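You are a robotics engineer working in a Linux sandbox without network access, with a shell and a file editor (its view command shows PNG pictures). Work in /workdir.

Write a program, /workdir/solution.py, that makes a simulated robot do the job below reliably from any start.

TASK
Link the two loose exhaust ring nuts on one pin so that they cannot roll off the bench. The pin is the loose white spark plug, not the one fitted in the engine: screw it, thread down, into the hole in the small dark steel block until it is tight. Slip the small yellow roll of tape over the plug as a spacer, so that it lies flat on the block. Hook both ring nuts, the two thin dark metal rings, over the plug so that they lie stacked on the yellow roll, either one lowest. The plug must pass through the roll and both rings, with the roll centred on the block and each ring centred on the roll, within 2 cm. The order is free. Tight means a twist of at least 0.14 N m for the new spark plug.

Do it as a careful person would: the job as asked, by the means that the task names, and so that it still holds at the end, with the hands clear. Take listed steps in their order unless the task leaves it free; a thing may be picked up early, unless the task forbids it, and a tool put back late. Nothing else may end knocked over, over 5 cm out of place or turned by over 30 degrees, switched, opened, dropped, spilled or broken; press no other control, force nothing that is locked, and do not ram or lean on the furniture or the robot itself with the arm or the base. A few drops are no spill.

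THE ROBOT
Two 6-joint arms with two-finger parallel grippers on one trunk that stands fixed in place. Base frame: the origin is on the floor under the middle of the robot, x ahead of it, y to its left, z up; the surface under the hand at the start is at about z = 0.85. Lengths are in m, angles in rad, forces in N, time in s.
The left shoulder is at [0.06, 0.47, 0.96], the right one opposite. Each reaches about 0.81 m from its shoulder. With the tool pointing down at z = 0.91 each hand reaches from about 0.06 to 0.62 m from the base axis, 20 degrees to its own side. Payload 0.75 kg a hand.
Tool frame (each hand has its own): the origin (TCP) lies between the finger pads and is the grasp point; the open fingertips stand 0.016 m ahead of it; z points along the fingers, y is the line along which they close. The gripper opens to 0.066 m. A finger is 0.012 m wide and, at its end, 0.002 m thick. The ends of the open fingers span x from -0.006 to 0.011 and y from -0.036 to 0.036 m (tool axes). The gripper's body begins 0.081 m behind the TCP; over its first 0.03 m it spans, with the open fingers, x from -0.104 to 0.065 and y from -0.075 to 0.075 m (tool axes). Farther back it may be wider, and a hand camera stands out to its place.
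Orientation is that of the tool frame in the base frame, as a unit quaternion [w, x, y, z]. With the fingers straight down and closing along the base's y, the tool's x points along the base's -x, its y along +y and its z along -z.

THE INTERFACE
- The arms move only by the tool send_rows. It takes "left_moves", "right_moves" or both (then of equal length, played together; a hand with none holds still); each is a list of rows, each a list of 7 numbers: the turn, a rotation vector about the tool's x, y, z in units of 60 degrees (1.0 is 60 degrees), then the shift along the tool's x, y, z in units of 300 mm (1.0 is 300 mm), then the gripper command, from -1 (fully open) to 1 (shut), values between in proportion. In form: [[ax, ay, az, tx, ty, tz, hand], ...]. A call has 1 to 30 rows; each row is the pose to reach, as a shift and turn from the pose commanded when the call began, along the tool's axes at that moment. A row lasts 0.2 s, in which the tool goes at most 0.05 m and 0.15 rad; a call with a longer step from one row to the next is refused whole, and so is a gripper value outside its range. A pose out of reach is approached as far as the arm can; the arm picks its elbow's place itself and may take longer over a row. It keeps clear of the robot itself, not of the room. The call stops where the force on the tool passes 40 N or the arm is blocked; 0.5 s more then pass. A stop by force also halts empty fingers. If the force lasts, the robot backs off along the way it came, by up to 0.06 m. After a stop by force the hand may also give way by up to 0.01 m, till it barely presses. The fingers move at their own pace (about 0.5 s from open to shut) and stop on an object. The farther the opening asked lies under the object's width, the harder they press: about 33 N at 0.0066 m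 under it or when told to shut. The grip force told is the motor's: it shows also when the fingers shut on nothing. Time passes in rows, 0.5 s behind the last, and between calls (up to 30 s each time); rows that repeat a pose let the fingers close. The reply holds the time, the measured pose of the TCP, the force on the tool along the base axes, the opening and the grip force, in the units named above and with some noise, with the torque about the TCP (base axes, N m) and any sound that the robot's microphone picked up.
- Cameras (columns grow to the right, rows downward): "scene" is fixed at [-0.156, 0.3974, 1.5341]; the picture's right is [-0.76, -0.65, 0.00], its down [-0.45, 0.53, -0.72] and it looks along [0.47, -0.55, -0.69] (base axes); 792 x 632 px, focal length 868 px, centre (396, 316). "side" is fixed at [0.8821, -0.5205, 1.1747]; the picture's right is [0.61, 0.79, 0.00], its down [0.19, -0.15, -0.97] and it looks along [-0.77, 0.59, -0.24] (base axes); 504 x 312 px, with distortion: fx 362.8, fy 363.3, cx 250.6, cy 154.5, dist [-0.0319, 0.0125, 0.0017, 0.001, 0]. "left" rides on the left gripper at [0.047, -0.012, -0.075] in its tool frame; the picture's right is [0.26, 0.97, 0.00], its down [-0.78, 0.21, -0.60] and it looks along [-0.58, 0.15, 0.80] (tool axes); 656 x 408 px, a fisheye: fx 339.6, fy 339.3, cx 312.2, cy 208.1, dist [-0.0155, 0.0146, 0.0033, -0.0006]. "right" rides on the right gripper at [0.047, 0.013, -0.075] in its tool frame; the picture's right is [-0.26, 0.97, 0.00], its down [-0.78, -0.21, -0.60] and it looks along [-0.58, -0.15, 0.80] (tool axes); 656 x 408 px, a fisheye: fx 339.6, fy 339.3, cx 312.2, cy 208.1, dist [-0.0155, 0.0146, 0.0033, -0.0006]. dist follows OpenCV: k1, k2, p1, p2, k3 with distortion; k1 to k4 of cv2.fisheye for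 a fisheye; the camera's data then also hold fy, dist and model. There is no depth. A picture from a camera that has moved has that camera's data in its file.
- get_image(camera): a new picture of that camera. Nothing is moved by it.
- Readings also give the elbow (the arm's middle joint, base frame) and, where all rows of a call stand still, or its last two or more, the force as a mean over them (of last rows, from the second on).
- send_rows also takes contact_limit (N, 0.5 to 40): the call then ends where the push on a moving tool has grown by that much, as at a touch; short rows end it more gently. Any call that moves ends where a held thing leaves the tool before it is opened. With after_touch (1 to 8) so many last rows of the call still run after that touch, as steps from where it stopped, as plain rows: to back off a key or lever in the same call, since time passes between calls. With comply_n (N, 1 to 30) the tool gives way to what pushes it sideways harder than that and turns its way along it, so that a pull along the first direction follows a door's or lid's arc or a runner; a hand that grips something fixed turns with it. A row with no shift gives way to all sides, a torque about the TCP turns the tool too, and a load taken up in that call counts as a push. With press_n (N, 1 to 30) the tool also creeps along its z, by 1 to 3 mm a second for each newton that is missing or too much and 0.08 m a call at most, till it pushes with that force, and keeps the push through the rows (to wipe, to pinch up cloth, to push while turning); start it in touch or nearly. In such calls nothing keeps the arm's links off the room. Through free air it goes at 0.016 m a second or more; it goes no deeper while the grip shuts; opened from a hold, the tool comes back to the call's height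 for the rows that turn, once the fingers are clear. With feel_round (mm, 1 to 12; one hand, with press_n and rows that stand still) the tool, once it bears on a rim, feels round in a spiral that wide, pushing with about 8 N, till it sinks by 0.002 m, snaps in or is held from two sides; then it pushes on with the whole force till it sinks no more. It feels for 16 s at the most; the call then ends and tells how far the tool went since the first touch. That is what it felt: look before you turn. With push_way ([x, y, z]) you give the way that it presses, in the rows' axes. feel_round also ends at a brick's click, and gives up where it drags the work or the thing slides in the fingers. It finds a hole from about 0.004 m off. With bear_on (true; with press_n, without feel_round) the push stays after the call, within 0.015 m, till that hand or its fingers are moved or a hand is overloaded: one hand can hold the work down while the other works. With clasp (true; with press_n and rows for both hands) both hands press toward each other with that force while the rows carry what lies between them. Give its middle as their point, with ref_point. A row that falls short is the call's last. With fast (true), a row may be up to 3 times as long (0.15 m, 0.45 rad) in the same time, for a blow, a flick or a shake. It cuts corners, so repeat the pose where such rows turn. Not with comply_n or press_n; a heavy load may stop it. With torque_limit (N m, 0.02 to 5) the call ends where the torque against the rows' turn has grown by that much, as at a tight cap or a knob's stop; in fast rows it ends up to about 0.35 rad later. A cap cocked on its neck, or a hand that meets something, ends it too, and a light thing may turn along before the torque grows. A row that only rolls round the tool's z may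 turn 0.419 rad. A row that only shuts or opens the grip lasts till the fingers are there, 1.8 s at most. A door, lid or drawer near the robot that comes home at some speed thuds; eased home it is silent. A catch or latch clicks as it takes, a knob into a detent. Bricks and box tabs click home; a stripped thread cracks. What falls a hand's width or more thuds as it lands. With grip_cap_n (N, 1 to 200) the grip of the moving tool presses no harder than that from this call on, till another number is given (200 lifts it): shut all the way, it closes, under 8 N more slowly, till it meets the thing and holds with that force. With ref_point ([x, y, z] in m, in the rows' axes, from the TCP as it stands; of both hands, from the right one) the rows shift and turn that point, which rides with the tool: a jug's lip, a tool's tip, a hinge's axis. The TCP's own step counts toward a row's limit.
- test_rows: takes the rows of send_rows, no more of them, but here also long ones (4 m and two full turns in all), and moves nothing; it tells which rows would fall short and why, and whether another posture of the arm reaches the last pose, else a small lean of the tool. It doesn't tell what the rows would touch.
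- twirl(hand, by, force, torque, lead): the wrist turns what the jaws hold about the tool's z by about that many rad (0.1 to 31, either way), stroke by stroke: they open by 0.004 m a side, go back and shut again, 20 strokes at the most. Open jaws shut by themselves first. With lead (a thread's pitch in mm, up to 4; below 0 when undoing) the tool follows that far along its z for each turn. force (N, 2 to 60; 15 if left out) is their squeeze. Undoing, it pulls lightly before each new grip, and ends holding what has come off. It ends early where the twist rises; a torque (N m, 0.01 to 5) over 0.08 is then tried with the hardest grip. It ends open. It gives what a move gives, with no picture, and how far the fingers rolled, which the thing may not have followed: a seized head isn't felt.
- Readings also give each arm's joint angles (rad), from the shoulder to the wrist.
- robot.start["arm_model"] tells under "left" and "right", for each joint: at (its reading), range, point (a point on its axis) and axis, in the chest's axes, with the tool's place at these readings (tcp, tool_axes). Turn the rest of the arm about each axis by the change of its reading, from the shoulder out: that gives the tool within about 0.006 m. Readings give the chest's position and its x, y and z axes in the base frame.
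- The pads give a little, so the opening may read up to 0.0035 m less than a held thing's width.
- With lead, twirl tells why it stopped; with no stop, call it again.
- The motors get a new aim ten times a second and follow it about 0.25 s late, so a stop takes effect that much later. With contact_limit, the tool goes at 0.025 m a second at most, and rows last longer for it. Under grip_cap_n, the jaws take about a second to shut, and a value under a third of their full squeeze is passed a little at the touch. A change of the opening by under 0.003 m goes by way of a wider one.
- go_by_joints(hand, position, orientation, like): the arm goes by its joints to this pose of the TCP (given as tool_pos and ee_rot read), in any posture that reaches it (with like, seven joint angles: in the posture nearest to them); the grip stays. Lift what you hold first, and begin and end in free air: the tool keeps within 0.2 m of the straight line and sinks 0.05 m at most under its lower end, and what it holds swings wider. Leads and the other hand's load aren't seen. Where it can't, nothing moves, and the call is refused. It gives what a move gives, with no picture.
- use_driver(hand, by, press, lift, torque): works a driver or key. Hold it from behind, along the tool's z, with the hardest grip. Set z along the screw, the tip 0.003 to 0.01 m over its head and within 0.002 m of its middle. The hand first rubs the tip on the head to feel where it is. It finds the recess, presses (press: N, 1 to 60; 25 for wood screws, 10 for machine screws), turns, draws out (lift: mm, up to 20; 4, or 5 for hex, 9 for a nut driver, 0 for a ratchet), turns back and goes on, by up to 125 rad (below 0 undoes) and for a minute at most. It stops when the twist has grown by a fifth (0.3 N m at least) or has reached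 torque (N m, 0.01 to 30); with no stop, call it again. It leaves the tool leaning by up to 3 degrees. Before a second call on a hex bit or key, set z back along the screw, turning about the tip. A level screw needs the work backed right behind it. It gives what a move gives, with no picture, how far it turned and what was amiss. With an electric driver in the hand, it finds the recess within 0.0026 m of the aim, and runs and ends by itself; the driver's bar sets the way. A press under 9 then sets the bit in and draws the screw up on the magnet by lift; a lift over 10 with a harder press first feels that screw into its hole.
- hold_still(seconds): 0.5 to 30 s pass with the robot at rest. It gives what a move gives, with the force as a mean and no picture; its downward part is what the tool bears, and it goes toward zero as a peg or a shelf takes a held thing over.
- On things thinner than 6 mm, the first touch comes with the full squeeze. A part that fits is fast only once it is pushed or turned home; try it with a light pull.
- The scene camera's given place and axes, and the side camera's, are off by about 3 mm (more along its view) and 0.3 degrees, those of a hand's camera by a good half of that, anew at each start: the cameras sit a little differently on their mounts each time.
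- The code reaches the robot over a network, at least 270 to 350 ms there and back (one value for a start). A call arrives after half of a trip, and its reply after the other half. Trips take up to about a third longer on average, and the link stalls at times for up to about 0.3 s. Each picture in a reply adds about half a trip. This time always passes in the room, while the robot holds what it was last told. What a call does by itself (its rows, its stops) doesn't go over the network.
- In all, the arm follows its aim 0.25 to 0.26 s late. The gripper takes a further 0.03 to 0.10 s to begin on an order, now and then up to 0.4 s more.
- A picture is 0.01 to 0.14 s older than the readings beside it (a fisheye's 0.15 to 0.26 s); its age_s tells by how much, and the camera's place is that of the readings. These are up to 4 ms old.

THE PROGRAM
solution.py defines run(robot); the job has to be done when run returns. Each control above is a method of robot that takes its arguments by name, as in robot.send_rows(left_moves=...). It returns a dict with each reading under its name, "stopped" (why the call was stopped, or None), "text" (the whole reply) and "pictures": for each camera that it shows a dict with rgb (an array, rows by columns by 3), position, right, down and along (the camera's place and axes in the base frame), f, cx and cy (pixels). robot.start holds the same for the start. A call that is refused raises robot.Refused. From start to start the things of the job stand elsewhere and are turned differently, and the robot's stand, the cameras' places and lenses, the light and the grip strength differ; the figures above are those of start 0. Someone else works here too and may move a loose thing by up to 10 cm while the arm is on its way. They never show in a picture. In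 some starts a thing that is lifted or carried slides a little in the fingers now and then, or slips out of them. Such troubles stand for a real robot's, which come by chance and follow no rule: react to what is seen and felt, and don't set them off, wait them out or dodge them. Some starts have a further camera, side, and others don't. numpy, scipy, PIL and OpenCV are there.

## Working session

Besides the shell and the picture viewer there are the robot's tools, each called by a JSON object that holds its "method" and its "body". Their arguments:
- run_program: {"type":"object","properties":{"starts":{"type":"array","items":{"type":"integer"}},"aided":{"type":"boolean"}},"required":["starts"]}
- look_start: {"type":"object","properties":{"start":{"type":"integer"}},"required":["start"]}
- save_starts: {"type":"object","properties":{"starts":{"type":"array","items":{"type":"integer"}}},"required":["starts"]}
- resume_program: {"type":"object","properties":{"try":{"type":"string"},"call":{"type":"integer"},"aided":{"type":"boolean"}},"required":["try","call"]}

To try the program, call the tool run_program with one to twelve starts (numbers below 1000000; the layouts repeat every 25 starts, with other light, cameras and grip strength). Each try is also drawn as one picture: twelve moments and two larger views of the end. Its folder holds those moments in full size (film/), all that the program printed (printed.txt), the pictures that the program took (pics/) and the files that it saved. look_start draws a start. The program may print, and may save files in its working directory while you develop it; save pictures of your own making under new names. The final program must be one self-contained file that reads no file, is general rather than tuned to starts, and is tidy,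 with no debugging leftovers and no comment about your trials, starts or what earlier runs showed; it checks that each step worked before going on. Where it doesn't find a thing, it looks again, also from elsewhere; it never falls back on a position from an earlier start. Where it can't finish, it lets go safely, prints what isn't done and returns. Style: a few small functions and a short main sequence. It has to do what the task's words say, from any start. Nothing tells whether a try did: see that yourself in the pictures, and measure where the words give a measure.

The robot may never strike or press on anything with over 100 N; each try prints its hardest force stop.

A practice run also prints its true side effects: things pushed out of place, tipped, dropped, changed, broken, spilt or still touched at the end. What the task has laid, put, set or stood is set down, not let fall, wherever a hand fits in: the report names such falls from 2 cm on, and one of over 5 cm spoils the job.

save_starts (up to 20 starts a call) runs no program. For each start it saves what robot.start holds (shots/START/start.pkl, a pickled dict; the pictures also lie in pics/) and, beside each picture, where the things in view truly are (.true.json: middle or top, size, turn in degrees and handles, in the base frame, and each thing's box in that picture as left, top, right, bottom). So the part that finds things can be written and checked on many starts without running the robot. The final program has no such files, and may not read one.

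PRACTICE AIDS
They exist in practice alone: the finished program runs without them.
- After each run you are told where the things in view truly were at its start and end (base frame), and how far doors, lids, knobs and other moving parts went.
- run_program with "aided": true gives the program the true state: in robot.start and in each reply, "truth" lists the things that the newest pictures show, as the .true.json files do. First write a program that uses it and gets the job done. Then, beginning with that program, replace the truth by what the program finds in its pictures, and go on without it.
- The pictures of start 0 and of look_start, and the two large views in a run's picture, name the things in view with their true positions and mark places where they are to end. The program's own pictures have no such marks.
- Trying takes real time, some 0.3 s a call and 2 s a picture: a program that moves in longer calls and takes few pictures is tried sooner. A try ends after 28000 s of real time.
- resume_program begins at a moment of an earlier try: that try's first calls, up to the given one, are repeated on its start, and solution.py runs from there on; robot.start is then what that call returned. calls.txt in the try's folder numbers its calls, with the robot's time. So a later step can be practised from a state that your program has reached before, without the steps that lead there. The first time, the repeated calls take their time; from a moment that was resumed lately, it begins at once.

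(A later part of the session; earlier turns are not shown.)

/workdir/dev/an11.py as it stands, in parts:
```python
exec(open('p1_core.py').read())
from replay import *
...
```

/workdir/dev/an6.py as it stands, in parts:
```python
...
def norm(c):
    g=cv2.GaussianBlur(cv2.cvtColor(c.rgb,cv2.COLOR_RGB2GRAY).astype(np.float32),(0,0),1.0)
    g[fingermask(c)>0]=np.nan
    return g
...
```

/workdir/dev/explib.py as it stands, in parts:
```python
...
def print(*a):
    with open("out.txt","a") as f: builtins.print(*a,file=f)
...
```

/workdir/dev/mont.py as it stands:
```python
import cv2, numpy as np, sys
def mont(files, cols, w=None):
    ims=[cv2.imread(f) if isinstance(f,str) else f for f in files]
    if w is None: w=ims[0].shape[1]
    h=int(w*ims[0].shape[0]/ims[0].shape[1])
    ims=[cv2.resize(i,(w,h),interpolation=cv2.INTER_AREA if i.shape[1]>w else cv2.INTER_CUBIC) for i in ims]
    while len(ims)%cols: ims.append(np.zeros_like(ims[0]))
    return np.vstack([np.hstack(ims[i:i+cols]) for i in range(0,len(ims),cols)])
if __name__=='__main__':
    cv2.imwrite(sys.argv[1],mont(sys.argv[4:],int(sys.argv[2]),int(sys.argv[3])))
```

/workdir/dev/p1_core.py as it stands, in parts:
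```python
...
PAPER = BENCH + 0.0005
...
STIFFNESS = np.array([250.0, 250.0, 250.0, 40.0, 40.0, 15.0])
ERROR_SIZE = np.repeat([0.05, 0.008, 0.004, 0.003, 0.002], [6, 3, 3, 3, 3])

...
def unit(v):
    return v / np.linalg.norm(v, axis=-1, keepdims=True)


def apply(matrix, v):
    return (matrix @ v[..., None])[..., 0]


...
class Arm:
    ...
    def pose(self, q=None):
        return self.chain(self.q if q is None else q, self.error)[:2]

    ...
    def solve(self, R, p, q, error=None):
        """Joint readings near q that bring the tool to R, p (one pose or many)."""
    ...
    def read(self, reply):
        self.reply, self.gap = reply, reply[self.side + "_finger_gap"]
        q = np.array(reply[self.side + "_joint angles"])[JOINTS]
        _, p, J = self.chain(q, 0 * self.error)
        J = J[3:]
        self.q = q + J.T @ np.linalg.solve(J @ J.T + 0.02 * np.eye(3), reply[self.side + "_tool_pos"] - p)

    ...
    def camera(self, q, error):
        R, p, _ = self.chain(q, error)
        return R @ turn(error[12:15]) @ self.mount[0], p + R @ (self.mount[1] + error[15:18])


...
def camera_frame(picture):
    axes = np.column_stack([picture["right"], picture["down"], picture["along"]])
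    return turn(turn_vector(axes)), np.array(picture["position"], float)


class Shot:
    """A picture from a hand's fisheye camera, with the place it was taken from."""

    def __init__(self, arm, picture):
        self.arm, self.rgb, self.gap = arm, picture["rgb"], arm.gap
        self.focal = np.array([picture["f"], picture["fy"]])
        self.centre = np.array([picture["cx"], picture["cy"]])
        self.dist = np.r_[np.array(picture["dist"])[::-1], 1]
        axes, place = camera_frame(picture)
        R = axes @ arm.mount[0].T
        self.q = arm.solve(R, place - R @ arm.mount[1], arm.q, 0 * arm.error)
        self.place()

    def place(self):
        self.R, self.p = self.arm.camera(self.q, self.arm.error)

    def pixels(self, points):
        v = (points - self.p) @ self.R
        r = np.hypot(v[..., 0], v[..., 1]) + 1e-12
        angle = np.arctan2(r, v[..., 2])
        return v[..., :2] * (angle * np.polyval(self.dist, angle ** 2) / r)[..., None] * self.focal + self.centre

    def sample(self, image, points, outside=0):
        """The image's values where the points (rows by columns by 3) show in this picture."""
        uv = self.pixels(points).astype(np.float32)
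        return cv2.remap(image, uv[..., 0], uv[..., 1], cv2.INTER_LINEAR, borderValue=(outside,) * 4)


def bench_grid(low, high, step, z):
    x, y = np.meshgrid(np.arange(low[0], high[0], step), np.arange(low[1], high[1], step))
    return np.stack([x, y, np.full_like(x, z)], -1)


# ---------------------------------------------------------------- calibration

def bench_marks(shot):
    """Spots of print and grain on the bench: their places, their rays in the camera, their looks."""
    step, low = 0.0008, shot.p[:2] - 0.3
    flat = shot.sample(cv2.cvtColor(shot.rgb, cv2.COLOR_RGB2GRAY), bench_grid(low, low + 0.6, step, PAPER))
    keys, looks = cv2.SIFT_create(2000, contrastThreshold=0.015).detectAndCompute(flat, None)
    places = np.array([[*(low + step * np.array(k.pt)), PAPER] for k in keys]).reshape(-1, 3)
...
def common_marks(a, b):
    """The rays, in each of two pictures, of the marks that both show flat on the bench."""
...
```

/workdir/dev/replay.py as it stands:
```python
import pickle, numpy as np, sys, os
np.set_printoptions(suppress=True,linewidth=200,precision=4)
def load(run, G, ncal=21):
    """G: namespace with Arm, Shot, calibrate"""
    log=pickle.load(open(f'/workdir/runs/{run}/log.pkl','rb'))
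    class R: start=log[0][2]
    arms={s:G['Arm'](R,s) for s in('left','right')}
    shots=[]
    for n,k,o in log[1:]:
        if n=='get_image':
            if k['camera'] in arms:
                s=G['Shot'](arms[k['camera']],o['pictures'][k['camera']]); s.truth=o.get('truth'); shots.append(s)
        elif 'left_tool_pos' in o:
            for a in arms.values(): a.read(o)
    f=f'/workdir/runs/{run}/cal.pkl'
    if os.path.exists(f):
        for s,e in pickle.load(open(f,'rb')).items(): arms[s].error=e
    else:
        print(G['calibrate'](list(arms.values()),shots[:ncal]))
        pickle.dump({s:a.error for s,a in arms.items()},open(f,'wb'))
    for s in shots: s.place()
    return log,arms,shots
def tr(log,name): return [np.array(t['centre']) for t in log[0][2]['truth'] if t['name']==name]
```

{"method": "run_program", "body": {"starts": [0,6,9,12,14,20], "aided": true}}

```text
start 0: the program ran to its end; ended at 112 s after 70 calls; force stops 0; side effects: none; picture: runs/015_start0/film.png
truly, at the start (base frame, m): spark plug stand middle [0.428, -0.013, 0.861], turned 177.0 degrees; insulating tape middle [0.445, -0.203, 0.86], turned -161.0 degrees; exhaust ring nut middle [0.328, 0.097, 0.855], turned 167.0 degrees; exhaust ring nut middle [0.316, 0.14, 0.855], turned 142.0 degrees; oil filler cap middle [0.456, 0.228, 1.029], turned -90.0 degrees; air box cover middle [0.397, 0.288, 1.079], turned -91.0 degrees; black air filter middle [0.396, 0.287, 1.068], turned -91.0 degrees; new spark plug middle [0.34, -0.15, 0.887], turned -90.0 degrees; drive sprocket middle [0.339, 0.257, 0.929], turned to 0.0 degrees (shut 0.0, open 360.0); yellow-edged page middle [0.407, 0.189, 0.85], its own corners [[0.29, 0.341, 0.85], [0.274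, 0.051, 0.85], [0.523, 0.037, 0.85], [0.54, 0.327, 0.85]], 100% lying open; gear lever middle [0.316, 0.275, 0.865], turned to -0.0 degrees (shut 0.0, open 24.0); moped engine middle [0.425, 0.32, 0.953], turned -90.0 degrees; sale page middle [0.424, -0.265, 0.85], its own corners [[0.276, -0.118, 0.85], [0.272, -0.407, 0.854], [0.571, -0.413, 0.85], [0.576, -0.123, 0.85]], 100% lying open; advert page middle [0.387, 0.29, 0.85], its own corners [[0.246, 0.408, 0.85], [0.239, 0.183, 0.853], [0.528, 0.173, 0.85], [0.536, 0.397, 0.85]], 100% lying open; flywheel middle [0.341, 0.369, 0.924], turned to 0.4 degrees (shut 0.0, open 360.0); black saddle middle [0.607, 0.054, 0.986], turned -90.0 degrees
truly, at the end (base frame, m): spark plug stand middle [0.428, -0.013, 0.861], turned 177.0 degrees; insulating tape middle [0.445, -0.203, 0.86], turned -161.0 degrees; exhaust ring nut middle [0.328, 0.097, 0.855], turned 167.0 degrees; exhaust ring nut middle [0.316, 0.14, 0.855], turned 142.0 degrees; drive sprocket middle [0.339, 0.257, 0.929], turned to 0.0 degrees (shut 0.0, open 360.0); gear lever middle [0.316, 0.275, 0.865], turned to -0.0 degrees (shut 0.0, open 24.0); yellow-edged page middle [0.407, 0.189, 0.85], its own corners [[0.29, 0.341, 0.85], [0.274, 0.051, 0.85], [0.523, 0.037, 0.85], [0.54, 0.327, 0.85]], 100% lying open; advert page middle [0.387, 0.29, 0.85], its own corners [[0.246, 0.408, 0.85], [0.239, 0.183, 0.853], [0.528, 0.173, 0.85], [0.536, 0.397, 0.85]], 100% lying open; black air filter middle [0.396, 0.287, 1.068], turned -91.0 degrees; oil filler cap middle [0.456, 0.228, 1.029], turned -90.0 degrees; flywheel middle [0.341, 0.369, 0.924], turned to 0.4 degrees (shut 0.0, open 360.0); air box cover middle [0.397, 0.288, 1.079], turned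 -91.0 degrees; moped engine middle [0.425, 0.32, 0.953], turned -90.0 degrees; new spark plug middle [0.34, -0.15, 0.887], turned -90.0 degrees; taped carton middle [0.588, 0.085, 0.881], turned -90.0 degrees; black saddle middle [0.607, 0.054, 0.986], turned -90.0 degrees
truly, parts that move: drive sprocket turns from 0 (shut) to 360 (open) degrees: 0 at the start, 0 to 0 on the way, 0 at the end; gear lever turns from 0 (shut) to 24 (open) degrees: -0 at the start, -0 to -0 on the way, -0 at the end; flywheel turns from 0 (shut) to 360 (open) degrees: 0.4 at the start, 0.4 to 0.4 on the way, 0.4 at the end; brake arm turns from 0 (shut) to 25 (open) degrees: -0 at the start, -0 to -0 on the way, -0 at the end; right red clip turns from 0 (shut) to 80 (open) degrees: -0 at the start, -0 to -0 on the way, -0 at the end; left red clip turns from 0 (shut) to 80 (open) degrees: -0 at the start, -0 to -0 on the way, -0 at the end; yellow latch turns from 0 (shut) to 80 (open) degrees: -0 at the start, -0 to -0 on the way, -0 at the end; clear organiser cover turns from 0 (shut) to 85 (open) degrees: -0 at the start, -0 to -0 on the way, -0 at the end

start 6: the program ran to its end; ended at 115 s after 70 calls; force stops 0; side effects: none; picture: runs/015_start6/film.png
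truly, at the start (base frame, m): spark plug stand middle [0.365, -0.052, 0.861], turned 141.0 degrees; insulating tape middle [0.603, -0.099, 0.86], turned -164.0 degrees; exhaust ring nut middle [0.333, 0.059, 0.854], turned 168.0 degrees; exhaust ring nut middle [0.331, 0.123, 0.855], turned 104.0 degrees; new spark plug middle [0.39, -0.15, 0.887], turned -90.0 degrees; drive sprocket middle [0.389, 0.257, 0.929], turned to 0.0 degrees (shut 0.0, open 360.0); black air filter middle [0.446, 0.287, 1.068], turned -91.0 degrees; air box cover middle [0.447, 0.288, 1.079], turned -91.0 degrees; oil filler cap middle [0.506, 0.228, 1.029], turned -90.0 degrees; gear lever middle [0.366, 0.275, 0.865], turned to -0.0 degrees (shut 0.0, open 24.0); yellow-edged page middle [0.457, 0.189, 0.85], its own corners [[0.34, 0.341, 0.85], [0.324, 0.051, 0.85], [0.573, 0.037, 0.85], [0.59, 0.327, 0.85]], 100% lying open; moped engine middle [0.475, 0.32, 0.953], turned -90.0 degrees; sale page middle [0.474, -0.265, 0.85], its own corners [[0.326, -0.118, 0.85], [0.321, -0.407, 0.854], [0.621, -0.413, 0.85], [0.626, -0.123, 0.85]], 100% lying open; flywheel middle [0.391, 0.369, 0.924], turned to 0.4 degrees (shut 0.0, open 360.0); advert page middle [0.437, 0.29, 0.85], its own corners [[0.296, 0.408, 0.85], [0.289, 0.183, 0.853], [0.578, 0.172, 0.85], [0.586, 0.397, 0.85]], 100% lying open; black saddle middle [0.661, 0.055, 0.986], turned -91.0 degrees
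truly, at the end (base frame, m): spark plug stand middle [0.365, -0.052, 0.861], turned 141.0 degrees; insulating tape middle [0.603, -0.099, 0.86], turned -164.0 degrees; exhaust ring nut middle [0.333, 0.059, 0.854], turned 168.0 degrees; exhaust ring nut middle [0.331, 0.123, 0.855], turned 104.0 degrees; drive sprocket middle [0.389, 0.257, 0.929], turned to 0.0 degrees (shut 0.0, open 360.0); gear lever middle [0.366, 0.275, 0.865], turned to -0.0 degrees (shut 0.0, open 24.0); yellow-edged page middle [0.457, 0.189, 0.85], its own corners [[0.34, 0.341, 0.85], [0.324, 0.051, 0.85], [0.573, 0.037, 0.85], [0.59, 0.327, 0.85]], 100% lying open; advert page middle [0.437, 0.29, 0.85], its own corners [[0.296, 0.408, 0.85], [0.289, 0.183, 0.853], [0.578, 0.172, 0.85], [0.586, 0.397, 0.85]], 100% lying open; black air filter middle [0.446, 0.287, 1.068], turned -91.0 degrees; flywheel middle [0.391, 0.369, 0.924], turned to 0.4 degrees (shut 0.0, open 360.0); oil filler cap middle [0.506, 0.228, 1.029], turned -90.0 degrees; air box cover middle [0.447, 0.288, 1.079], turned -91.0 degrees; moped engine middle [0.475, 0.32, 0.953], turned -90.0 degrees; new spark plug middle [0.39, -0.15, 0.887], turned -90.0 degrees; taped carton middle [0.639, 0.086, 0.881], turned -91.0 degrees; black saddle middle [0.661, 0.055, 0.986], turned -91.0 degrees
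truly, parts that move: drive sprocket turns from 0 (shut) to 360 (open) degrees: 0 at the start, 0 to 0 on the way, 0 at the end; gear lever turns from 0 (shut) to 24 (open) degrees: -0 at the start, -0 to -0 on the way, -0 at the end; flywheel turns from 0 (shut) to 360 (open) degrees: 0.4 at the start, 0.4 to 0.4 on the way, 0.4 at the end; brake arm turns from 0 (shut) to 25 (open) degrees: -0 at the start, -0 to -0 on the way, -0 at the end; right red clip turns from 0 (shut) to 80 (open) degrees: -0 at the start, -0 to -0 on the way, -0 at the end; left red clip turns from 0 (shut) to 80 (open) degrees: -0 at the start, -0 to -0 on the way, -0 at the end; yellow latch turns from 0 (shut) to 80 (open) degrees: -0 at the start, -0 to -0 on the way, -0 at the end; clear organiser cover turns from 0 (shut) to 85 (open) degrees: -0 at the start, -0 to -0 on the way, -0 at the end

start 9: the program ran to its end; ended at 124 s after 70 calls; force stops 0; side effects: none; picture: runs/015_start9/film.png
truly, at the start (base frame, m): spark plug stand middle [0.346, -0.005, 0.861], turned 79.0 degrees; insulating tape middle [0.485, -0.025, 0.859], turned 52.0 degrees; exhaust ring nut middle [0.286, 0.105, 0.854], turned -19.0 degrees; exhaust ring nut middle [0.317, 0.19, 0.855], turned 142.0 degrees; new spark plug middle [0.34, -0.1, 0.887], turned -90.0 degrees; air box cover middle [0.397, 0.338, 1.079], turned -91.0 degrees; black air filter middle [0.396, 0.337, 1.068], turned -91.0 degrees; oil filler cap middle [0.456, 0.278, 1.029], turned -90.0 degrees; drive sprocket middle [0.339, 0.307, 0.929], turned to 0.0 degrees (shut 0.0, open 360.0); sale page middle [0.424, -0.215, 0.85], its own corners [[0.276, -0.068, 0.85], [0.272, -0.357, 0.854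], [0.571, -0.363, 0.85], [0.576, -0.073, 0.85]], 100% lying open; yellow-edged page middle [0.407, 0.239, 0.85], its own corners [[0.29, 0.391, 0.85], [0.274, 0.101, 0.85], [0.523, 0.087, 0.85], [0.54, 0.377, 0.85]], 100% lying open; gear lever middle [0.316, 0.325, 0.865], turned to -0.0 degrees (shut 0.0, open 24.0); moped engine middle [0.425, 0.37, 0.953], turned -90.0 degrees; flywheel middle [0.341, 0.419, 0.924], turned to 0.4 degrees (shut 0.0, open 360.0); advert page middle [0.387, 0.34, 0.85], its own corners [[0.246, 0.458, 0.85], [0.239, 0.233, 0.853], [0.528, 0.222, 0.85], [0.536, 0.447, 0.85]], 100% lying open; black saddle middle [0.612, 0.105, 0.986], turned -91.0 degrees
truly, at the end (base frame, m): spark plug stand middle [0.346, -0.005, 0.861], turned 79.0 degrees; insulating tape middle [0.485, -0.025, 0.859], turned 52.0 degrees; exhaust ring nut middle [0.286, 0.105, 0.854], turned -19.0 degrees; exhaust ring nut middle [0.317, 0.19, 0.855], turned 142.0 degrees; drive sprocket middle [0.339, 0.307, 0.929], turned to 0.0 degrees (shut 0.0, open 360.0); gear lever middle [0.316, 0.325, 0.865], turned to -0.0 degrees (shut 0.0, open 24.0); yellow-edged page middle [0.407, 0.239, 0.85], its own corners [[0.29, 0.391, 0.85], [0.274, 0.101, 0.85], [0.523, 0.087, 0.85], [0.54, 0.377, 0.85]], 100% lying open; advert page middle [0.387, 0.34, 0.85], its own corners [[0.246, 0.458, 0.85], [0.239, 0.233, 0.853], [0.528, 0.222, 0.85], [0.536, 0.447, 0.85]], 100% lying open; black air filter middle [0.396, 0.337, 1.068], turned -91.0 degrees; oil filler cap middle [0.456, 0.278, 1.029], turned -90.0 degrees; flywheel middle [0.341, 0.419, 0.924], turned to 0.4 degrees (shut 0.0, open 360.0); air box cover middle [0.397, 0.338, 1.079], turned -91.0 degrees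; moped engine middle [0.425, 0.37, 0.953], turned -90.0 degrees; new spark plug middle [0.34, -0.1, 0.887], turned -90.0 degrees; taped carton middle [0.589, 0.136, 0.881], turned -91.0 degrees; black saddle middle [0.612, 0.105, 0.986], turned -91.0 degrees
truly, parts that move: drive sprocket turns from 0 (shut) to 360 (open) degrees: 0 at the start, 0 to 0 on the way, 0 at the end; gear lever turns from 0 (shut) to 24 (open) degrees: -0 at the start, -0 to -0 on the way, -0 at the end; flywheel turns from 0 (shut) to 360 (open) degrees: 0.4 at the start, 0.4 to 0.4 on the way, 0.4 at the end; brake arm turns from 0 (shut) to 25 (open) degrees: -0 at the start, -0 to -0 on the way, -0 at the end; yellow latch turns from 0 (shut) to 80 (open) degrees: -0 at the start, -0 to -0 on the way, -0 at the end; right red clip turns from 0 (shut) to 80 (open) degrees: -0 at the start, -0 to -0 on the way, -0 at the end; left red clip turns from 0 (shut) to 80 (open) degrees: -0 at the start, -0 to -0 on the way, -0 at the end; clear organiser cover turns from 0 (shut) to 85 (open) degrees: -0 at the start, -0 to -0 on the way, -0 at the end

start 12: the program ran to its end; ended at 121 s after 70 calls; force stops 0; side effects: none; picture: runs/015_start12/film.png
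truly, at the start (base frame, m): spark plug stand middle [0.333, -0.052, 0.861], turned -10.0 degrees; insulating tape middle [0.458, -0.275, 0.86], turned -5.0 degrees; exhaust ring nut middle [0.305, 0.061, 0.855], turned 0.0 degrees; exhaust ring nut middle [0.316, 0.14, 0.855], turned 142.0 degrees; sale page middle [0.424, -0.265, 0.85], its own corners [[0.276, -0.118, 0.85], [0.272, -0.407, 0.854], [0.571, -0.413, 0.85], [0.576, -0.123, 0.85]], 100% lying open; oil filler cap middle [0.456, 0.228, 1.029], turned -90.0 degrees; drive sprocket middle [0.339, 0.257, 0.929], turned to 0.0 degrees (shut 0.0, open 360.0); black air filter middle [0.396, 0.287, 1.068], turned -91.0 degrees; air box cover middle [0.397, 0.288, 1.079], turned -91.0 degrees; new spark plug middle [0.34, -0.15, 0.887], turned -90.0 degrees; yellow-edged page middle [0.407, 0.189, 0.85], its own corners [[0.29, 0.341, 0.85], [0.274, 0.051, 0.85], [0.523, 0.037, 0.85], [0.54, 0.327, 0.85]], 100% lying open; gear lever middle [0.316, 0.275, 0.865], turned to -0.0 degrees (shut 0.0, open 24.0); right red clip middle [0.671, -0.249, 0.954], turned to -0.0 degrees (shut 0.0, open 80.0); left red clip middle [0.671, -0.199, 0.954], turned to -0.0 degrees (shut 0.0, open 80.0); moped engine middle [0.425, 0.32, 0.953], turned -90.0 degrees; advert page middle [0.387, 0.29, 0.85], its own corners [[0.246, 0.408, 0.85], [0.239, 0.183, 0.853], [0.528, 0.172, 0.85], [0.536, 0.397, 0.85]], 100% lying open
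truly, at the end (base frame, m): spark plug stand middle [0.333, -0.052, 0.861], turned -10.0 degrees; insulating tape middle [0.458, -0.275, 0.86], turned -5.0 degrees; exhaust ring nut middle [0.305, 0.061, 0.855], turned 0.0 degrees; exhaust ring nut middle [0.316, 0.14, 0.855], turned 142.0 degrees; drive sprocket middle [0.339, 0.257, 0.929], turned to 0.0 degrees (shut 0.0, open 360.0); gear lever middle [0.316, 0.275, 0.865], turned to -0.0 degrees (shut 0.0, open 24.0); yellow-edged page middle [0.407, 0.189, 0.85], its own corners [[0.29, 0.341, 0.85], [0.274, 0.051, 0.85], [0.523, 0.037, 0.85], [0.54, 0.327, 0.85]], 100% lying open; advert page middle [0.387, 0.29, 0.85], its own corners [[0.246, 0.408, 0.85], [0.239, 0.183, 0.853], [0.528, 0.172, 0.85], [0.536, 0.397, 0.85]], 100% lying open; black air filter middle [0.396, 0.287, 1.068], turned -91.0 degrees; oil filler cap middle [0.456, 0.228, 1.029], turned -90.0 degrees; flywheel middle [0.341, 0.369, 0.924], turned to 0.4 degrees (shut 0.0, open 360.0); air box cover middle [0.397, 0.288, 1.079], turned -91.0 degrees; moped engine middle [0.425, 0.32, 0.953], turned -90.0 degrees; new spark plug middle [0.34, -0.15, 0.887], turned -90.0 degrees; taped carton middle [0.588, 0.085, 0.881], turned -90.0 degrees; black saddle middle [0.609, 0.055, 0.986], turned -90.0 degrees
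truly, parts that move: drive sprocket turns from 0 (shut) to 360 (open) degrees: 0 at the start, 0 to 0 on the way, 0 at the end; gear lever turns from 0 (shut) to 24 (open) degrees: -0 at the start, -0 to -0 on the way, -0 at the end; right red clip turns from 0 (shut) to 80 (open) degrees: -0 at the start, -0 to -0 on the way, -0 at the end; left red clip turns from 0 (shut) to 80 (open) degrees: -0 at the start, -0 to -0 on the way, -0 at the end; flywheel turns from 0 (shut) to 360 (open) degrees: 0.4 at the start, 0.4 to 0.4 on the way, 0.4 at the end; yellow latch turns from 0 (shut) to 80 (open) degrees: -0 at the start, -0 to -0 on the way, -0 at the end; tool box lid turns from 0 (shut) to 100 (open) degrees: -0 at the start, -0 to -0 on the way, -0 at the end; clear organiser cover turns from 0 (shut) to 85 (open) degrees: -0 at the start, -0 to -0 on the way, -0 at the end

start 14: the program ran to its end; ended at 118 s after 70 calls; force stops 0; side effects: none; picture: runs/015_start14/film.png
truly, at the start (base frame, m): spark plug stand middle [0.355, 0.068, 0.861], turned -55.0 degrees; insulating tape middle [0.345, -0.13, 0.86], turned 148.0 degrees; exhaust ring nut middle [0.328, 0.197, 0.855], turned 167.0 degrees; exhaust ring nut middle [0.316, 0.24, 0.855], turned 142.0 degrees; new spark plug middle [0.34, -0.05, 0.887], turned -90.0 degrees; air box cover middle [0.397, 0.388, 1.079], turned -91.0 degrees; black air filter middle [0.396, 0.387, 1.068], turned -91.0 degrees; oil filler cap middle [0.456, 0.328, 1.029], turned -90.0 degrees; drive sprocket middle [0.339, 0.357, 0.929], turned to 0.0 degrees (shut 0.0, open 360.0); sale page middle [0.424, -0.165, 0.85], its own corners [[0.276, -0.018, 0.85], [0.272, -0.307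, 0.854], [0.571, -0.313, 0.85], [0.576, -0.023, 0.85]], 100% lying open; gear lever middle [0.316, 0.375, 0.865], turned to -0.0 degrees (shut 0.0, open 24.0); moped engine middle [0.425, 0.42, 0.953], turned -90.0 degrees; yellow-edged page middle [0.407, 0.289, 0.85], its own corners [[0.29, 0.441, 0.85], [0.274, 0.151, 0.85], [0.523, 0.137, 0.85], [0.54, 0.427, 0.85]], 100% lying open; flywheel middle [0.341, 0.469, 0.924], turned to 0.4 degrees (shut 0.0, open 360.0); advert page middle [0.387, 0.39, 0.85], its own corners [[0.246, 0.508, 0.85], [0.239, 0.283, 0.853], [0.528, 0.273, 0.85], [0.536, 0.497, 0.85]], 100% lying open; black saddle middle [0.607, 0.154, 0.986], turned -90.0 degrees
truly, at the end (base frame, m): spark plug stand middle [0.355, 0.068, 0.861], turned -55.0 degrees; insulating tape middle [0.345, -0.13, 0.86], turned 148.0 degrees; exhaust ring nut middle [0.328, 0.197, 0.855], turned 167.0 degrees; exhaust ring nut middle [0.316, 0.24, 0.855], turned 142.0 degrees; drive sprocket middle [0.339, 0.357, 0.929], turned to 0.0 degrees (shut 0.0, open 360.0); gear lever middle [0.316, 0.375, 0.865], turned to -0.0 degrees (shut 0.0, open 24.0); yellow-edged page middle [0.407, 0.289, 0.85], its own corners [[0.29, 0.441, 0.85], [0.274, 0.151, 0.85], [0.523, 0.137, 0.85], [0.54, 0.427, 0.85]], 100% lying open; advert page middle [0.387, 0.39, 0.85], its own corners [[0.246, 0.508, 0.85], [0.239, 0.283, 0.853], [0.528, 0.273, 0.85], [0.536, 0.497, 0.85]], 100% lying open; black air filter middle [0.396, 0.387, 1.068], turned -91.0 degrees; oil filler cap middle [0.456, 0.328, 1.029], turned -90.0 degrees; flywheel middle [0.341, 0.469, 0.924], turned to 0.4 degrees (shut 0.0, open 360.0); air box cover middle [0.397, 0.388, 1.079], turned -91.0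 degrees; moped engine middle [0.425, 0.42, 0.953], turned -90.0 degrees; new spark plug middle [0.34, -0.05, 0.887], turned -90.0 degrees; taped carton middle [0.588, 0.185, 0.881], turned -90.0 degrees; black saddle middle [0.607, 0.154, 0.986], turned -90.0 degrees
truly, parts that move: drive sprocket turns from 0 (shut) to 360 (open) degrees: 0 at the start, 0 to 0 on the way, 0 at the end; gear lever turns from 0 (shut) to 24 (open) degrees: -0 at the start, -0 to -0 on the way, -0 at the end; flywheel turns from 0 (shut) to 360 (open) degrees: 0.4 at the start, 0.4 to 0.4 on the way, 0.4 at the end; brake arm turns from 0 (shut) to 25 (open) degrees: -0 at the start, -0 to -0 on the way, -0 at the end; yellow latch turns from 0 (shut) to 80 (open) degrees: -0 at the start, -0 to -0 on the way, -0 at the end; left red clip turns from 0 (shut) to 80 (open) degrees: -0 at the start, -0 to -0 on the way, -0 at the end; right red clip turns from 0 (shut) to 80 (open) degrees: -0 at the start, -0 to -0 on the way, -0 at the end

start 20: the program ran to its end; ended at 123 s after 70 calls; force stops 0; side effects: none; picture: runs/015_start20/film.png
truly, at the start (base frame, m): spark plug stand middle [0.454, -0.002, 0.861], turned -120.0 degrees; insulating tape middle [0.506, -0.221, 0.86], turned -53.0 degrees; exhaust ring nut middle [0.378, 0.147, 0.855], turned 167.0 degrees; exhaust ring nut middle [0.366, 0.19, 0.855], turned 142.0 degrees; new spark plug middle [0.39, -0.1, 0.887], turned -90.0 degrees; drive sprocket middle [0.389, 0.307, 0.929], turned to 0.0 degrees (shut 0.0, open 360.0); black air filter middle [0.446, 0.337, 1.068], turned -91.0 degrees; air box cover middle [0.447, 0.338, 1.079], turned -91.0 degrees; oil filler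 cap middle [0.506, 0.278, 1.029], turned -90.0 degrees; sale page middle [0.474, -0.215, 0.85], its own corners [[0.326, -0.068, 0.85], [0.322, -0.357, 0.854], [0.621, -0.363, 0.85], [0.626, -0.073, 0.85]], 100% lying open; gear lever middle [0.366, 0.325, 0.865], turned to -0.0 degrees (shut 0.0, open 24.0); yellow-edged page middle [0.457, 0.239, 0.85], its own corners [[0.34, 0.391, 0.85], [0.324, 0.101, 0.85], [0.573, 0.087, 0.85], [0.59, 0.377, 0.85]], 100% lying open; moped engine middle [0.475, 0.37, 0.953], turned -90.0 degrees; advert page middle [0.437, 0.34, 0.85], its own corners [[0.296, 0.458, 0.85], [0.289, 0.233, 0.853], [0.578, 0.223, 0.85], [0.586, 0.447, 0.85]], 100% lying open; flywheel middle [0.391, 0.419, 0.924], turned to 0.4 degrees (shut 0.0, open 360.0); black saddle middle [0.657, 0.104, 0.986], turned -90.0 degrees
truly, at the end (base frame, m): spark plug stand middle [0.522, 0.006, 0.861], turned -119.0 degrees; insulating tape middle [0.506, -0.221, 0.86], turned -53.0 degrees; exhaust ring nut middle [0.378, 0.147, 0.855], turned 167.0 degrees; exhaust ring nut middle [0.366, 0.19, 0.855], turned 142.0 degrees; drive sprocket middle [0.389, 0.307, 0.929], turned to 0.0 degrees (shut 0.0, open 360.0); gear lever middle [0.366, 0.325, 0.865], turned to -0.0 degrees (shut 0.0, open 24.0); yellow-edged page middle [0.457, 0.239, 0.85], its own corners [[0.34, 0.391, 0.85], [0.324, 0.101, 0.85], [0.573, 0.087, 0.85], [0.59, 0.377, 0.85]], 100% lying open; advert page middle [0.437, 0.34, 0.85], its own corners [[0.296, 0.458, 0.85], [0.289, 0.233, 0.853], [0.578, 0.223, 0.85], [0.586, 0.447, 0.85]], 100% lying open; black air filter middle [0.446, 0.337, 1.068], turned -91.0 degrees; oil filler cap middle [0.506, 0.278, 1.029], turned -90.0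 degrees; flywheel middle [0.391, 0.419, 0.924], turned to 0.4 degrees (shut 0.0, open 360.0); air box cover middle [0.447, 0.338, 1.079], turned -91.0 degrees; moped engine middle [0.475, 0.37, 0.953], turned -90.0 degrees; new spark plug middle [0.39, -0.1, 0.887], turned -90.0 degrees; taped carton middle [0.638, 0.135, 0.881], turned -90.0 degrees; black saddle middle [0.657, 0.104, 0.986], turned -90.0 degrees
truly, parts that move: drive sprocket turns from 0 (shut) to 360 (open) degrees: 0 at the start, 0 to 0 on the way, 0 at the end; gear lever turns from 0 (shut) to 24 (open) degrees: -0 at the start, -0 to -0 on the way, -0 at the end; flywheel turns from 0 (shut) to 360 (open) degrees: 0.4 at the start, 0.4 to 0.4 on the way, 0.4 at the end; brake arm turns from 0 (shut) to 25 (open) degrees: -0 at the start, -0 to -0 on the way, -0 at the end; left red clip turns from 0 (shut) to 80 (open) degrees: -0 at the start, -0 to -0 on the way, -0 at the end; right red clip turns from 0 (shut) to 80 (open) degrees: -0 at the start, -0 to -0 on the way, -0 at the end; yellow latch turns from 0 (shut) to 80 (open) degrees: -0 at the start, -0 to -0 on the way, -0 at the end; clear organiser cover turns from 0 (shut) to 85 (open) degrees: -0 at the start, -0 to -0 on the way, -0 at the end
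```

```bash
cd /workdir; for d in runs/015*; do echo $d; head -1 $d/out.txt; tail -1 $d/out.txt; done
```

```text
runs/015_start0
(np.float64(0.4468520006797679), 4429) 14.52914571762085
real time 124.48506617546082
runs/015_start12
(np.float64(0.4458884389749934), 4705) 26.23178744316101
real time 140.02024936676025
runs/015_start14
(np.float64(0.44073176304349304), 5292) 20.623594760894775
real time 132.0290138721466
runs/015_start20
(np.float64(0.8319982580187368), 4358) 27.974348783493042
real time 144.3912115097046
runs/015_start6
(np.float64(1.0769294475156002), 4154) 13.103691101074219
real time 127.54794406890869
runs/015_start9
(np.float64(0.39131681251730394), 4942) 27.049219608306885
real time 144.04465126991272
```

```bash
cd /workdir/dev; python - <<'E'
s=open('p1_core.py').read()
a=s.index('class Shot:'); b=s.index('def bench_grid')
s=s[:a]+'''class Shot:
    """A picture from a hand's fisheye camera, with the place it was taken from."""

    def __init__(self, arm, picture):
        self.arm, self.rgb = arm, picture["rgb"]
        self.focal = np.array([picture["f"], picture["fy"]])
        self.centre = np.array([picture["cx"], picture["cy"]])
        self.dist = np.r_[np.array(picture["dist"])[::-1], 1]
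        axes, place = camera_frame(picture)
        R = axes @ arm.mount[0].T
        self.q = arm.solve(R, place - R @ arm.mount[1], arm.q, 0 * arm.error)
        self.place()
        self.tone = np.log(cv2.GaussianBlur(self.rgb.astype(np.float32), (0, 0), 0.7) + 12)
        R, p = arm.pose(self.q)
        for side in (1, -1):
            edges = np.linspace(FINGER[:, None], FINGER, 5).reshape(-1, 3) + [0, arm.gap / 2, 0]
            outline = cv2.convexHull(self.pixels(p + edges * [1, side, 1] @ R.T).astype(np.int32))
            cv2.fillPoly(self.tone, [outline], (np.nan,) * 3)

    def place(self):
        self.R, self.p = self.arm.camera(self.q, self.arm.error)

    def pixels(self, points):
        v = (points - self.p) @ self.R
        r = np.hypot(v[..., 0], v[..., 1]) + 1e-12
        angle = np.arctan2(r, v[..., 2])
        return v[..., :2] * (angle * np.polyval(self.dist, angle ** 2) / r)[..., None] * self.focal + self.centre

    def sample(self, image, points):
        return pick(image, self.pixels(points))


def pick(image, uv):
    """The image's values at the pixels uv; nan outside of it."""
    flat = uv.reshape(len(uv), -1, 2).astype(np.float32)
    values = cv2.remap(image, flat[..., 0], flat[..., 1], cv2.INTER_LINEAR, borderValue=(np.nan,) * 4)
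    return values.reshape(uv.shape[:-1] + image.shape[2:])


'''+s[b:]
s=s.replace("ERROR_SIZE =","""FINGER = np.array([[7, 0, 17], [-5, 0, 17], [7, 3, 17], [8, 45, -22], [-18, 8, -50], [22, 12, -50], [22, 45, -50],
                   [-25, 14, -75], [-25, 60, -75], [10, 14, -75]]) * 1e-3
ERROR_SIZE =""",1)
open('p1_core.py','w').write(s)
s=open('replay.py').read()
s=s.replace("""    shots=[]
    for n,k,o in log[1:]:""","""    shots=[]
    st=log[0][2]; f='/workdir/dev/cal_%.5f_%.1f.pkl'%(st['pictures']['right']['position'][0],st['pictures']['right']['f'])
    if os.path.exists(f): arms['left'].error,arms['right'].error=pickle.load(open(f,'rb')); ncal=0
    for n,k,o in log[1:]:""")
s=s.replace("    if os.path.exists(f):\n        for s,e","    if not ncal: pass\n    elif os.path.exists(f):\n        for s,e")
s+='''
RUNS=['006_start17','008_start3']+['015_start%d'%k for k in (0,6,9,12,14,20)]
'''
open('replay.py','w').write(s)
E
cat > an12.py <<'E'
exec(open('p1_core.py').read())
from replay import *
from mont import mont
import warnings; warnings.simplefilter('ignore')
out=[];o2=[]
for run in ('015_start6','015_start20'):
    log,arms,shots=load(run,globals())
    for z in (0.858,0.872):
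        G=bench_grid((0.2,-0.42),(0.7,0.32),0.0015,z)
        T=np.array([s.sample(s.tone,G) for s in shots[:21]])
        M=np.nanmedian(T,0); im=np.nan_to_num(np.exp(M)-12).clip(0,255).astype(np.uint8)[...,::-1]
        out.append(np.rot90(im,-1)[::-1,::-1].copy() if 0 else im.transpose(1,0,2)[::-1,::-1].copy())
    o2+= [np.nan_to_num(np.exp(shots[i].tone)-12,nan=128).clip(0,255).astype(np.uint8)[...,::-1] for i in (21,24)]
    for a in arms.values(): print(np.round(np.degrees(a.error[:6]),2),np.round(a.error[6:9]*1e3,1),np.round(np.degrees(a.error[9:15]),2),np.round(a.error[15:]*1e3,1))
cv2.imwrite('m1.png',np.vstack([mont(out,2,800),mont(o2,4,400)]))
E
python an12.py
```

```text
[-0.57 -0.45  0.07  1.84  1.36  0.2 ] [0.8 0.3 6.7] [-0.9   2.41  0.   -0.13 -0.    0.01] [-2.8 -0.7 -2.1]
[ 1.06  1.34 -0.15 -4.36  1.23 -0.58] [-0.8 -0.3 15.3] [ 0.9   2.22  0.01 -0.02 -0.06  0.01] [ 0.6 -1.7 -1.5]
[ 0.54  0.43 -0.26 -1.22 -0.21 -1.47] [-0.2 -2.9  5.5] [-0.06  0.89 -0.   -0.32 -0.25 -0.01] [-3.2  2.7  2.3]
[ 0.14  0.72  0.55 -2.39  0.55 -1.81] [ 0.2  2.9 11.7] [ 0.4   1.25  0.    0.19  0.09 -0.02] [ 1.1  3.  -2.7]
```

View /workdir/dev/m1.png

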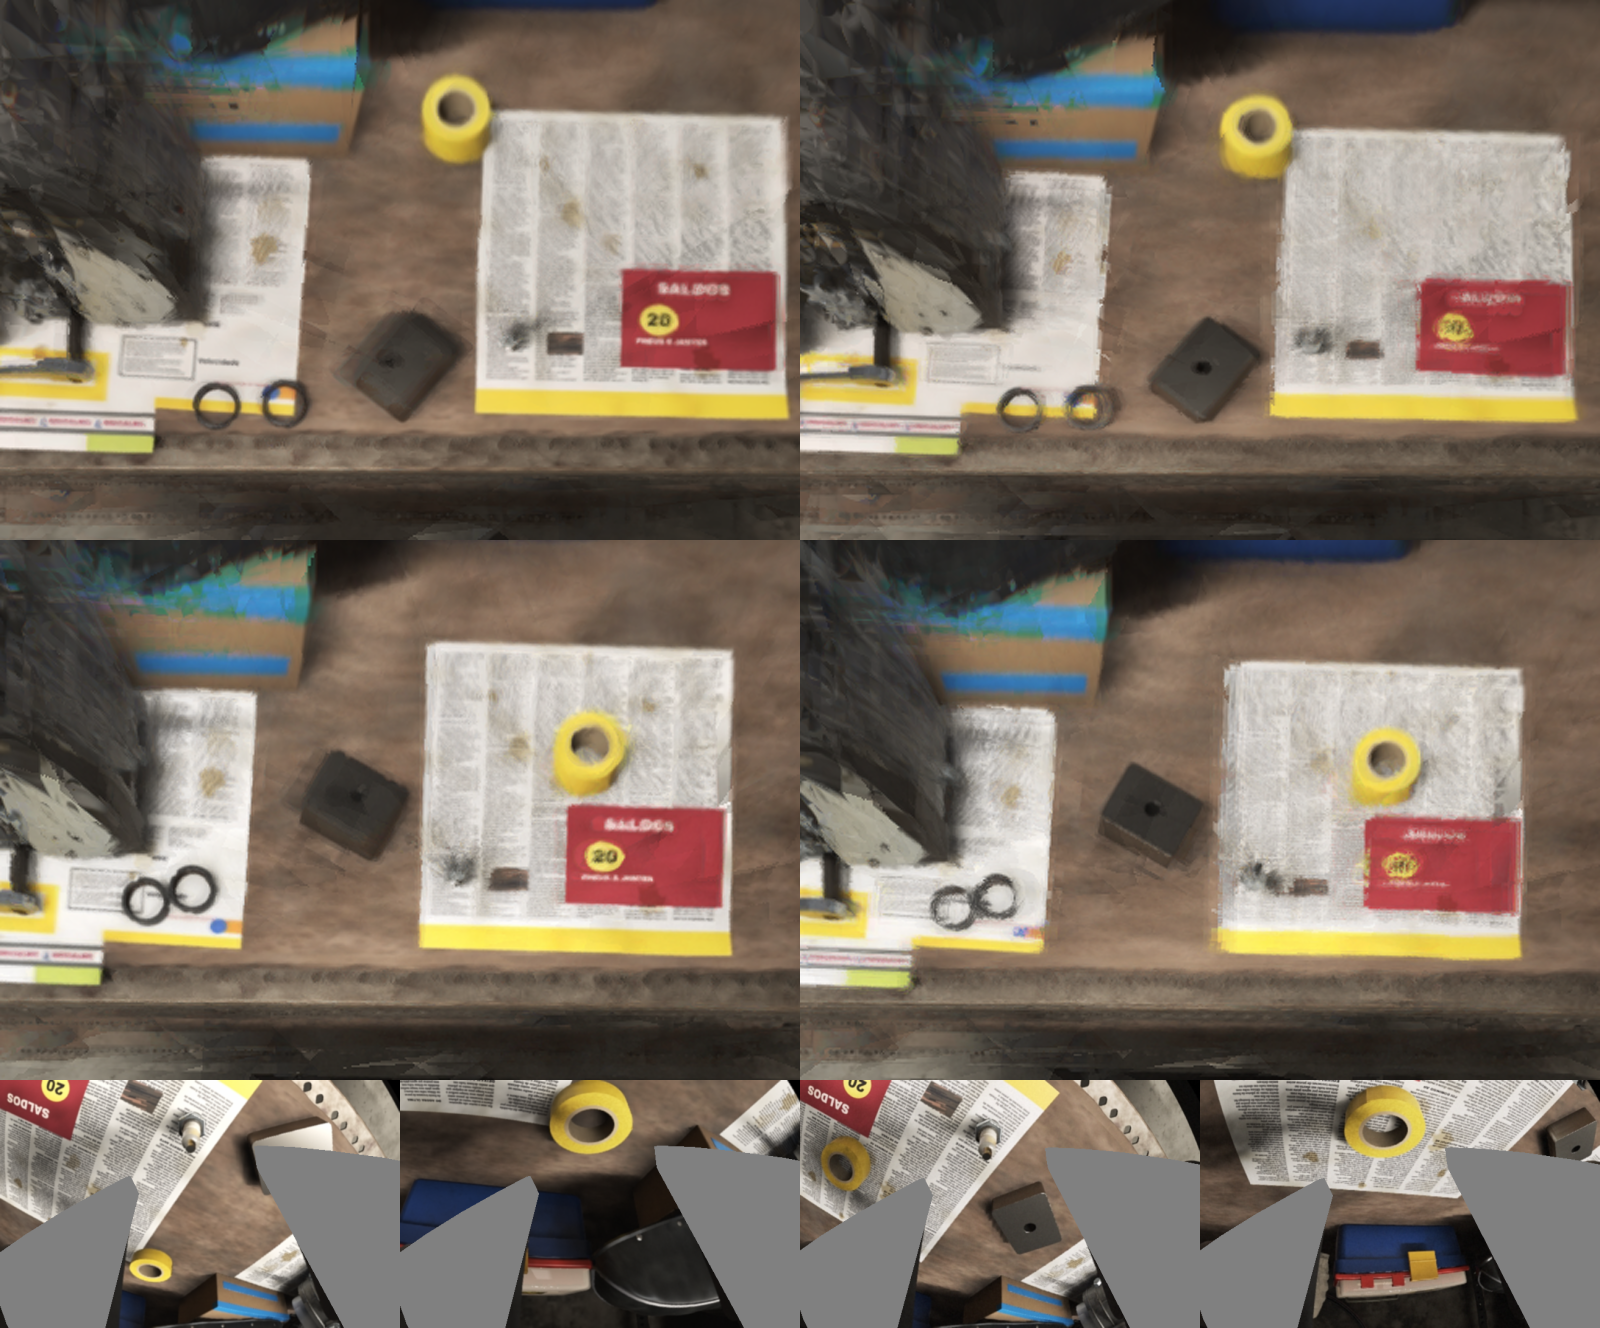

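```bash
cd /workdir/dev; cat > an13.py <<'E'
exec(open('p1_core.py').read())
from replay import *
import time
log,arms,shots=load(sys.argv[1],globals()); shots=shots[:21]; arms=list(arms.values())
for a in arms: a.error=0*a.error
for s in shots: s.place()
marks=[bench_marks(s) for s in shots]
links=[(i,j,*common_marks(marks[i],marks[j])) for i in range(len(shots)) for j in range(i)]
first,second=(np.concatenate([np.full(len(link[2]),link[k]) for link in links]) for k in (0,1))
ray1,ray2=(np.concatenate([link[k] for link in links]) for k in (2,3))
joints=np.array([s.q for s in shots])
def misfit(x,m=0):
    R,p=np.zeros((len(shots),3,3)),np.zeros((len(shots),3))
    for arm,error in zip(arms,x.reshape(len(arms),-1)*ERROR_SIZE):
        own=np.array([s.arm is arm for s in shots]); R[own],p[own]=arm.camera(joints[own],error)
    ray=apply(R[first],ray1); mark=p[first]+ray*((PAPER-p[first,2])/ray[:,2])[:,None]
    if m: return mark
    return (unit(mark-p[second])-apply(R[second],ray2))*shots[0].focal[0]
x=np.zeros(36)
for scale in (20,3,1,.6,.6,.6,.6,.6,.6,.6,.6,.6):
    w=1/np.sqrt(1+(misfit(x)**2).sum(1,keepdims=True)/scale**2)
    x=least_squares(lambda x:np.r_[(misfit(x)*w).ravel(),x],x,max_nfev=3).x
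    e=(x.reshape(2,-1)*ERROR_SIZE)[1]
    print(scale,np.median(np.linalg.norm(misfit(x),axis=1)).round(2),np.round(np.degrees(e[:6]),2),np.round(e[6:9]*1e3,1),np.round(np.degrees(e[9:12]),2))
r=np.linalg.norm(misfit(x),axis=1); m=misfit(x,1)
print([(int(i),int(j),round(float(np.median(r[(first==i)&(second==j)])),1),np.round(np.median(m[(first==i)&(second==j)],0)[:2],2).tolist()) for i,j,a,b in links if len(a) and np.median(r[(first==i)&(second==j)])>1.5])
E
python an13.py 015_start6
```

```text
20 1.7 [ 0.89  0.38  0.25 -4.1   1.19 -0.35] [-0.9  2.1  5.4] [0.11 0.14 0.01]
3 1.32 [ 0.91  1.57 -0.03 -4.26  1.06 -0.48] [-1.   1.2 13.1] [0.79 1.27 0.01]
1 1.11 [ 1.05  1.33 -0.19 -4.35  1.23 -0.58] [-0.5  0.3 15.4] [0.73 2.15 0.01]
0.6 1.09 [ 1.05  1.34 -0.17 -4.36  1.24 -0.58] [-0.8 -0.1 15.3] [0.82 2.18 0.01]
0.6 1.08 [ 1.06  1.34 -0.15 -4.36  1.23 -0.58] [-0.8 -0.3 15.3] [0.9  2.22 0.01]
0.6 1.06 [ 1.08  1.34 -0.12 -4.35  1.22 -0.57] [-0.8 -0.5 15.5] [0.96 2.26 0.01]
0.6 1.05 [ 1.1   1.33 -0.09 -4.35  1.2  -0.56] [-0.8 -0.8 15.7] [1.02 2.3  0.01]
0.6 1.03 [ 1.11  1.32 -0.05 -4.34  1.18 -0.55] [-0.8 -1.  15.9] [1.07 2.33 0.01]
0.6 1.02 [ 1.13  1.3  -0.02 -4.33  1.17 -0.54] [-0.8 -1.1 16.1] [1.11 2.36 0.01]
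0.6 1.0 [ 1.14  1.28 -0.   -4.33  1.16 -0.54] [-0.8 -1.2 16.3] [1.14 2.39 0.01]
0.6 1.0 [ 1.14  1.26  0.02 -4.32  1.15 -0.54] [-0.8 -1.3 16.5] [1.15 2.41 0.01]
0.6 0.99 [ 1.15  1.24  0.03 -4.32  1.15 -0.53] [-0.8 -1.4 16.6] [1.16 2.43 0.01]
[(2, 0, 1.5, [0.28, 0.23]), (4, 0, 3.2, [0.28, 0.11]), (4, 1, 2.4, [0.28, 0.14]), (4, 2, 2.0, [0.28, 0.11]), (6, 4, 2.2, [0.29, 0.01]), (7, 4, 1.7, [0.29, 0.11]), (8, 0, 2.4, [0.31, 0.21]), (8, 6, 1.7, [0.29, 0.07]), (11, 3, 6.4, [0.36, -0.18]), (13, 3, 5.1, [0.35, -0.15]), (13, 11, 2.2, [0.38, -0.28]), (14, 1, 5.7, [0.32, 0.05]), (14, 11, 2.1, [0.3, -0.2]), (15, 0, 2.8, [0.29, 0.15]), (15, 1, 1.6, [0.29, 0.06]), (15, 7, 4.1, [0.31, 0.15]), (15, 8, 1.8, [0.29, 0.12]), (15, 9, 6.6, [0.36, 0.18]), (15, 10, 3.1, [0.3, -0.19]), (15, 11, 2.9, [0.3, -0.27]), (16, 5, 3.4, [0.45, 0.02]), (16, 6, 1.9, [0.29, 0.04]), (16, 7, 3.2, [0.46, -0.04]), (17, 3, 6.0, [0.36, -0.18]), (17, 14, 2.6, [0.37, -0.17]), (18, 3, 5.5, [0.36, -0.19]), (18, 11, 1.6, [0.37, -0.28]), (19, 11, 1.6, [0.4, -0.32])]
```

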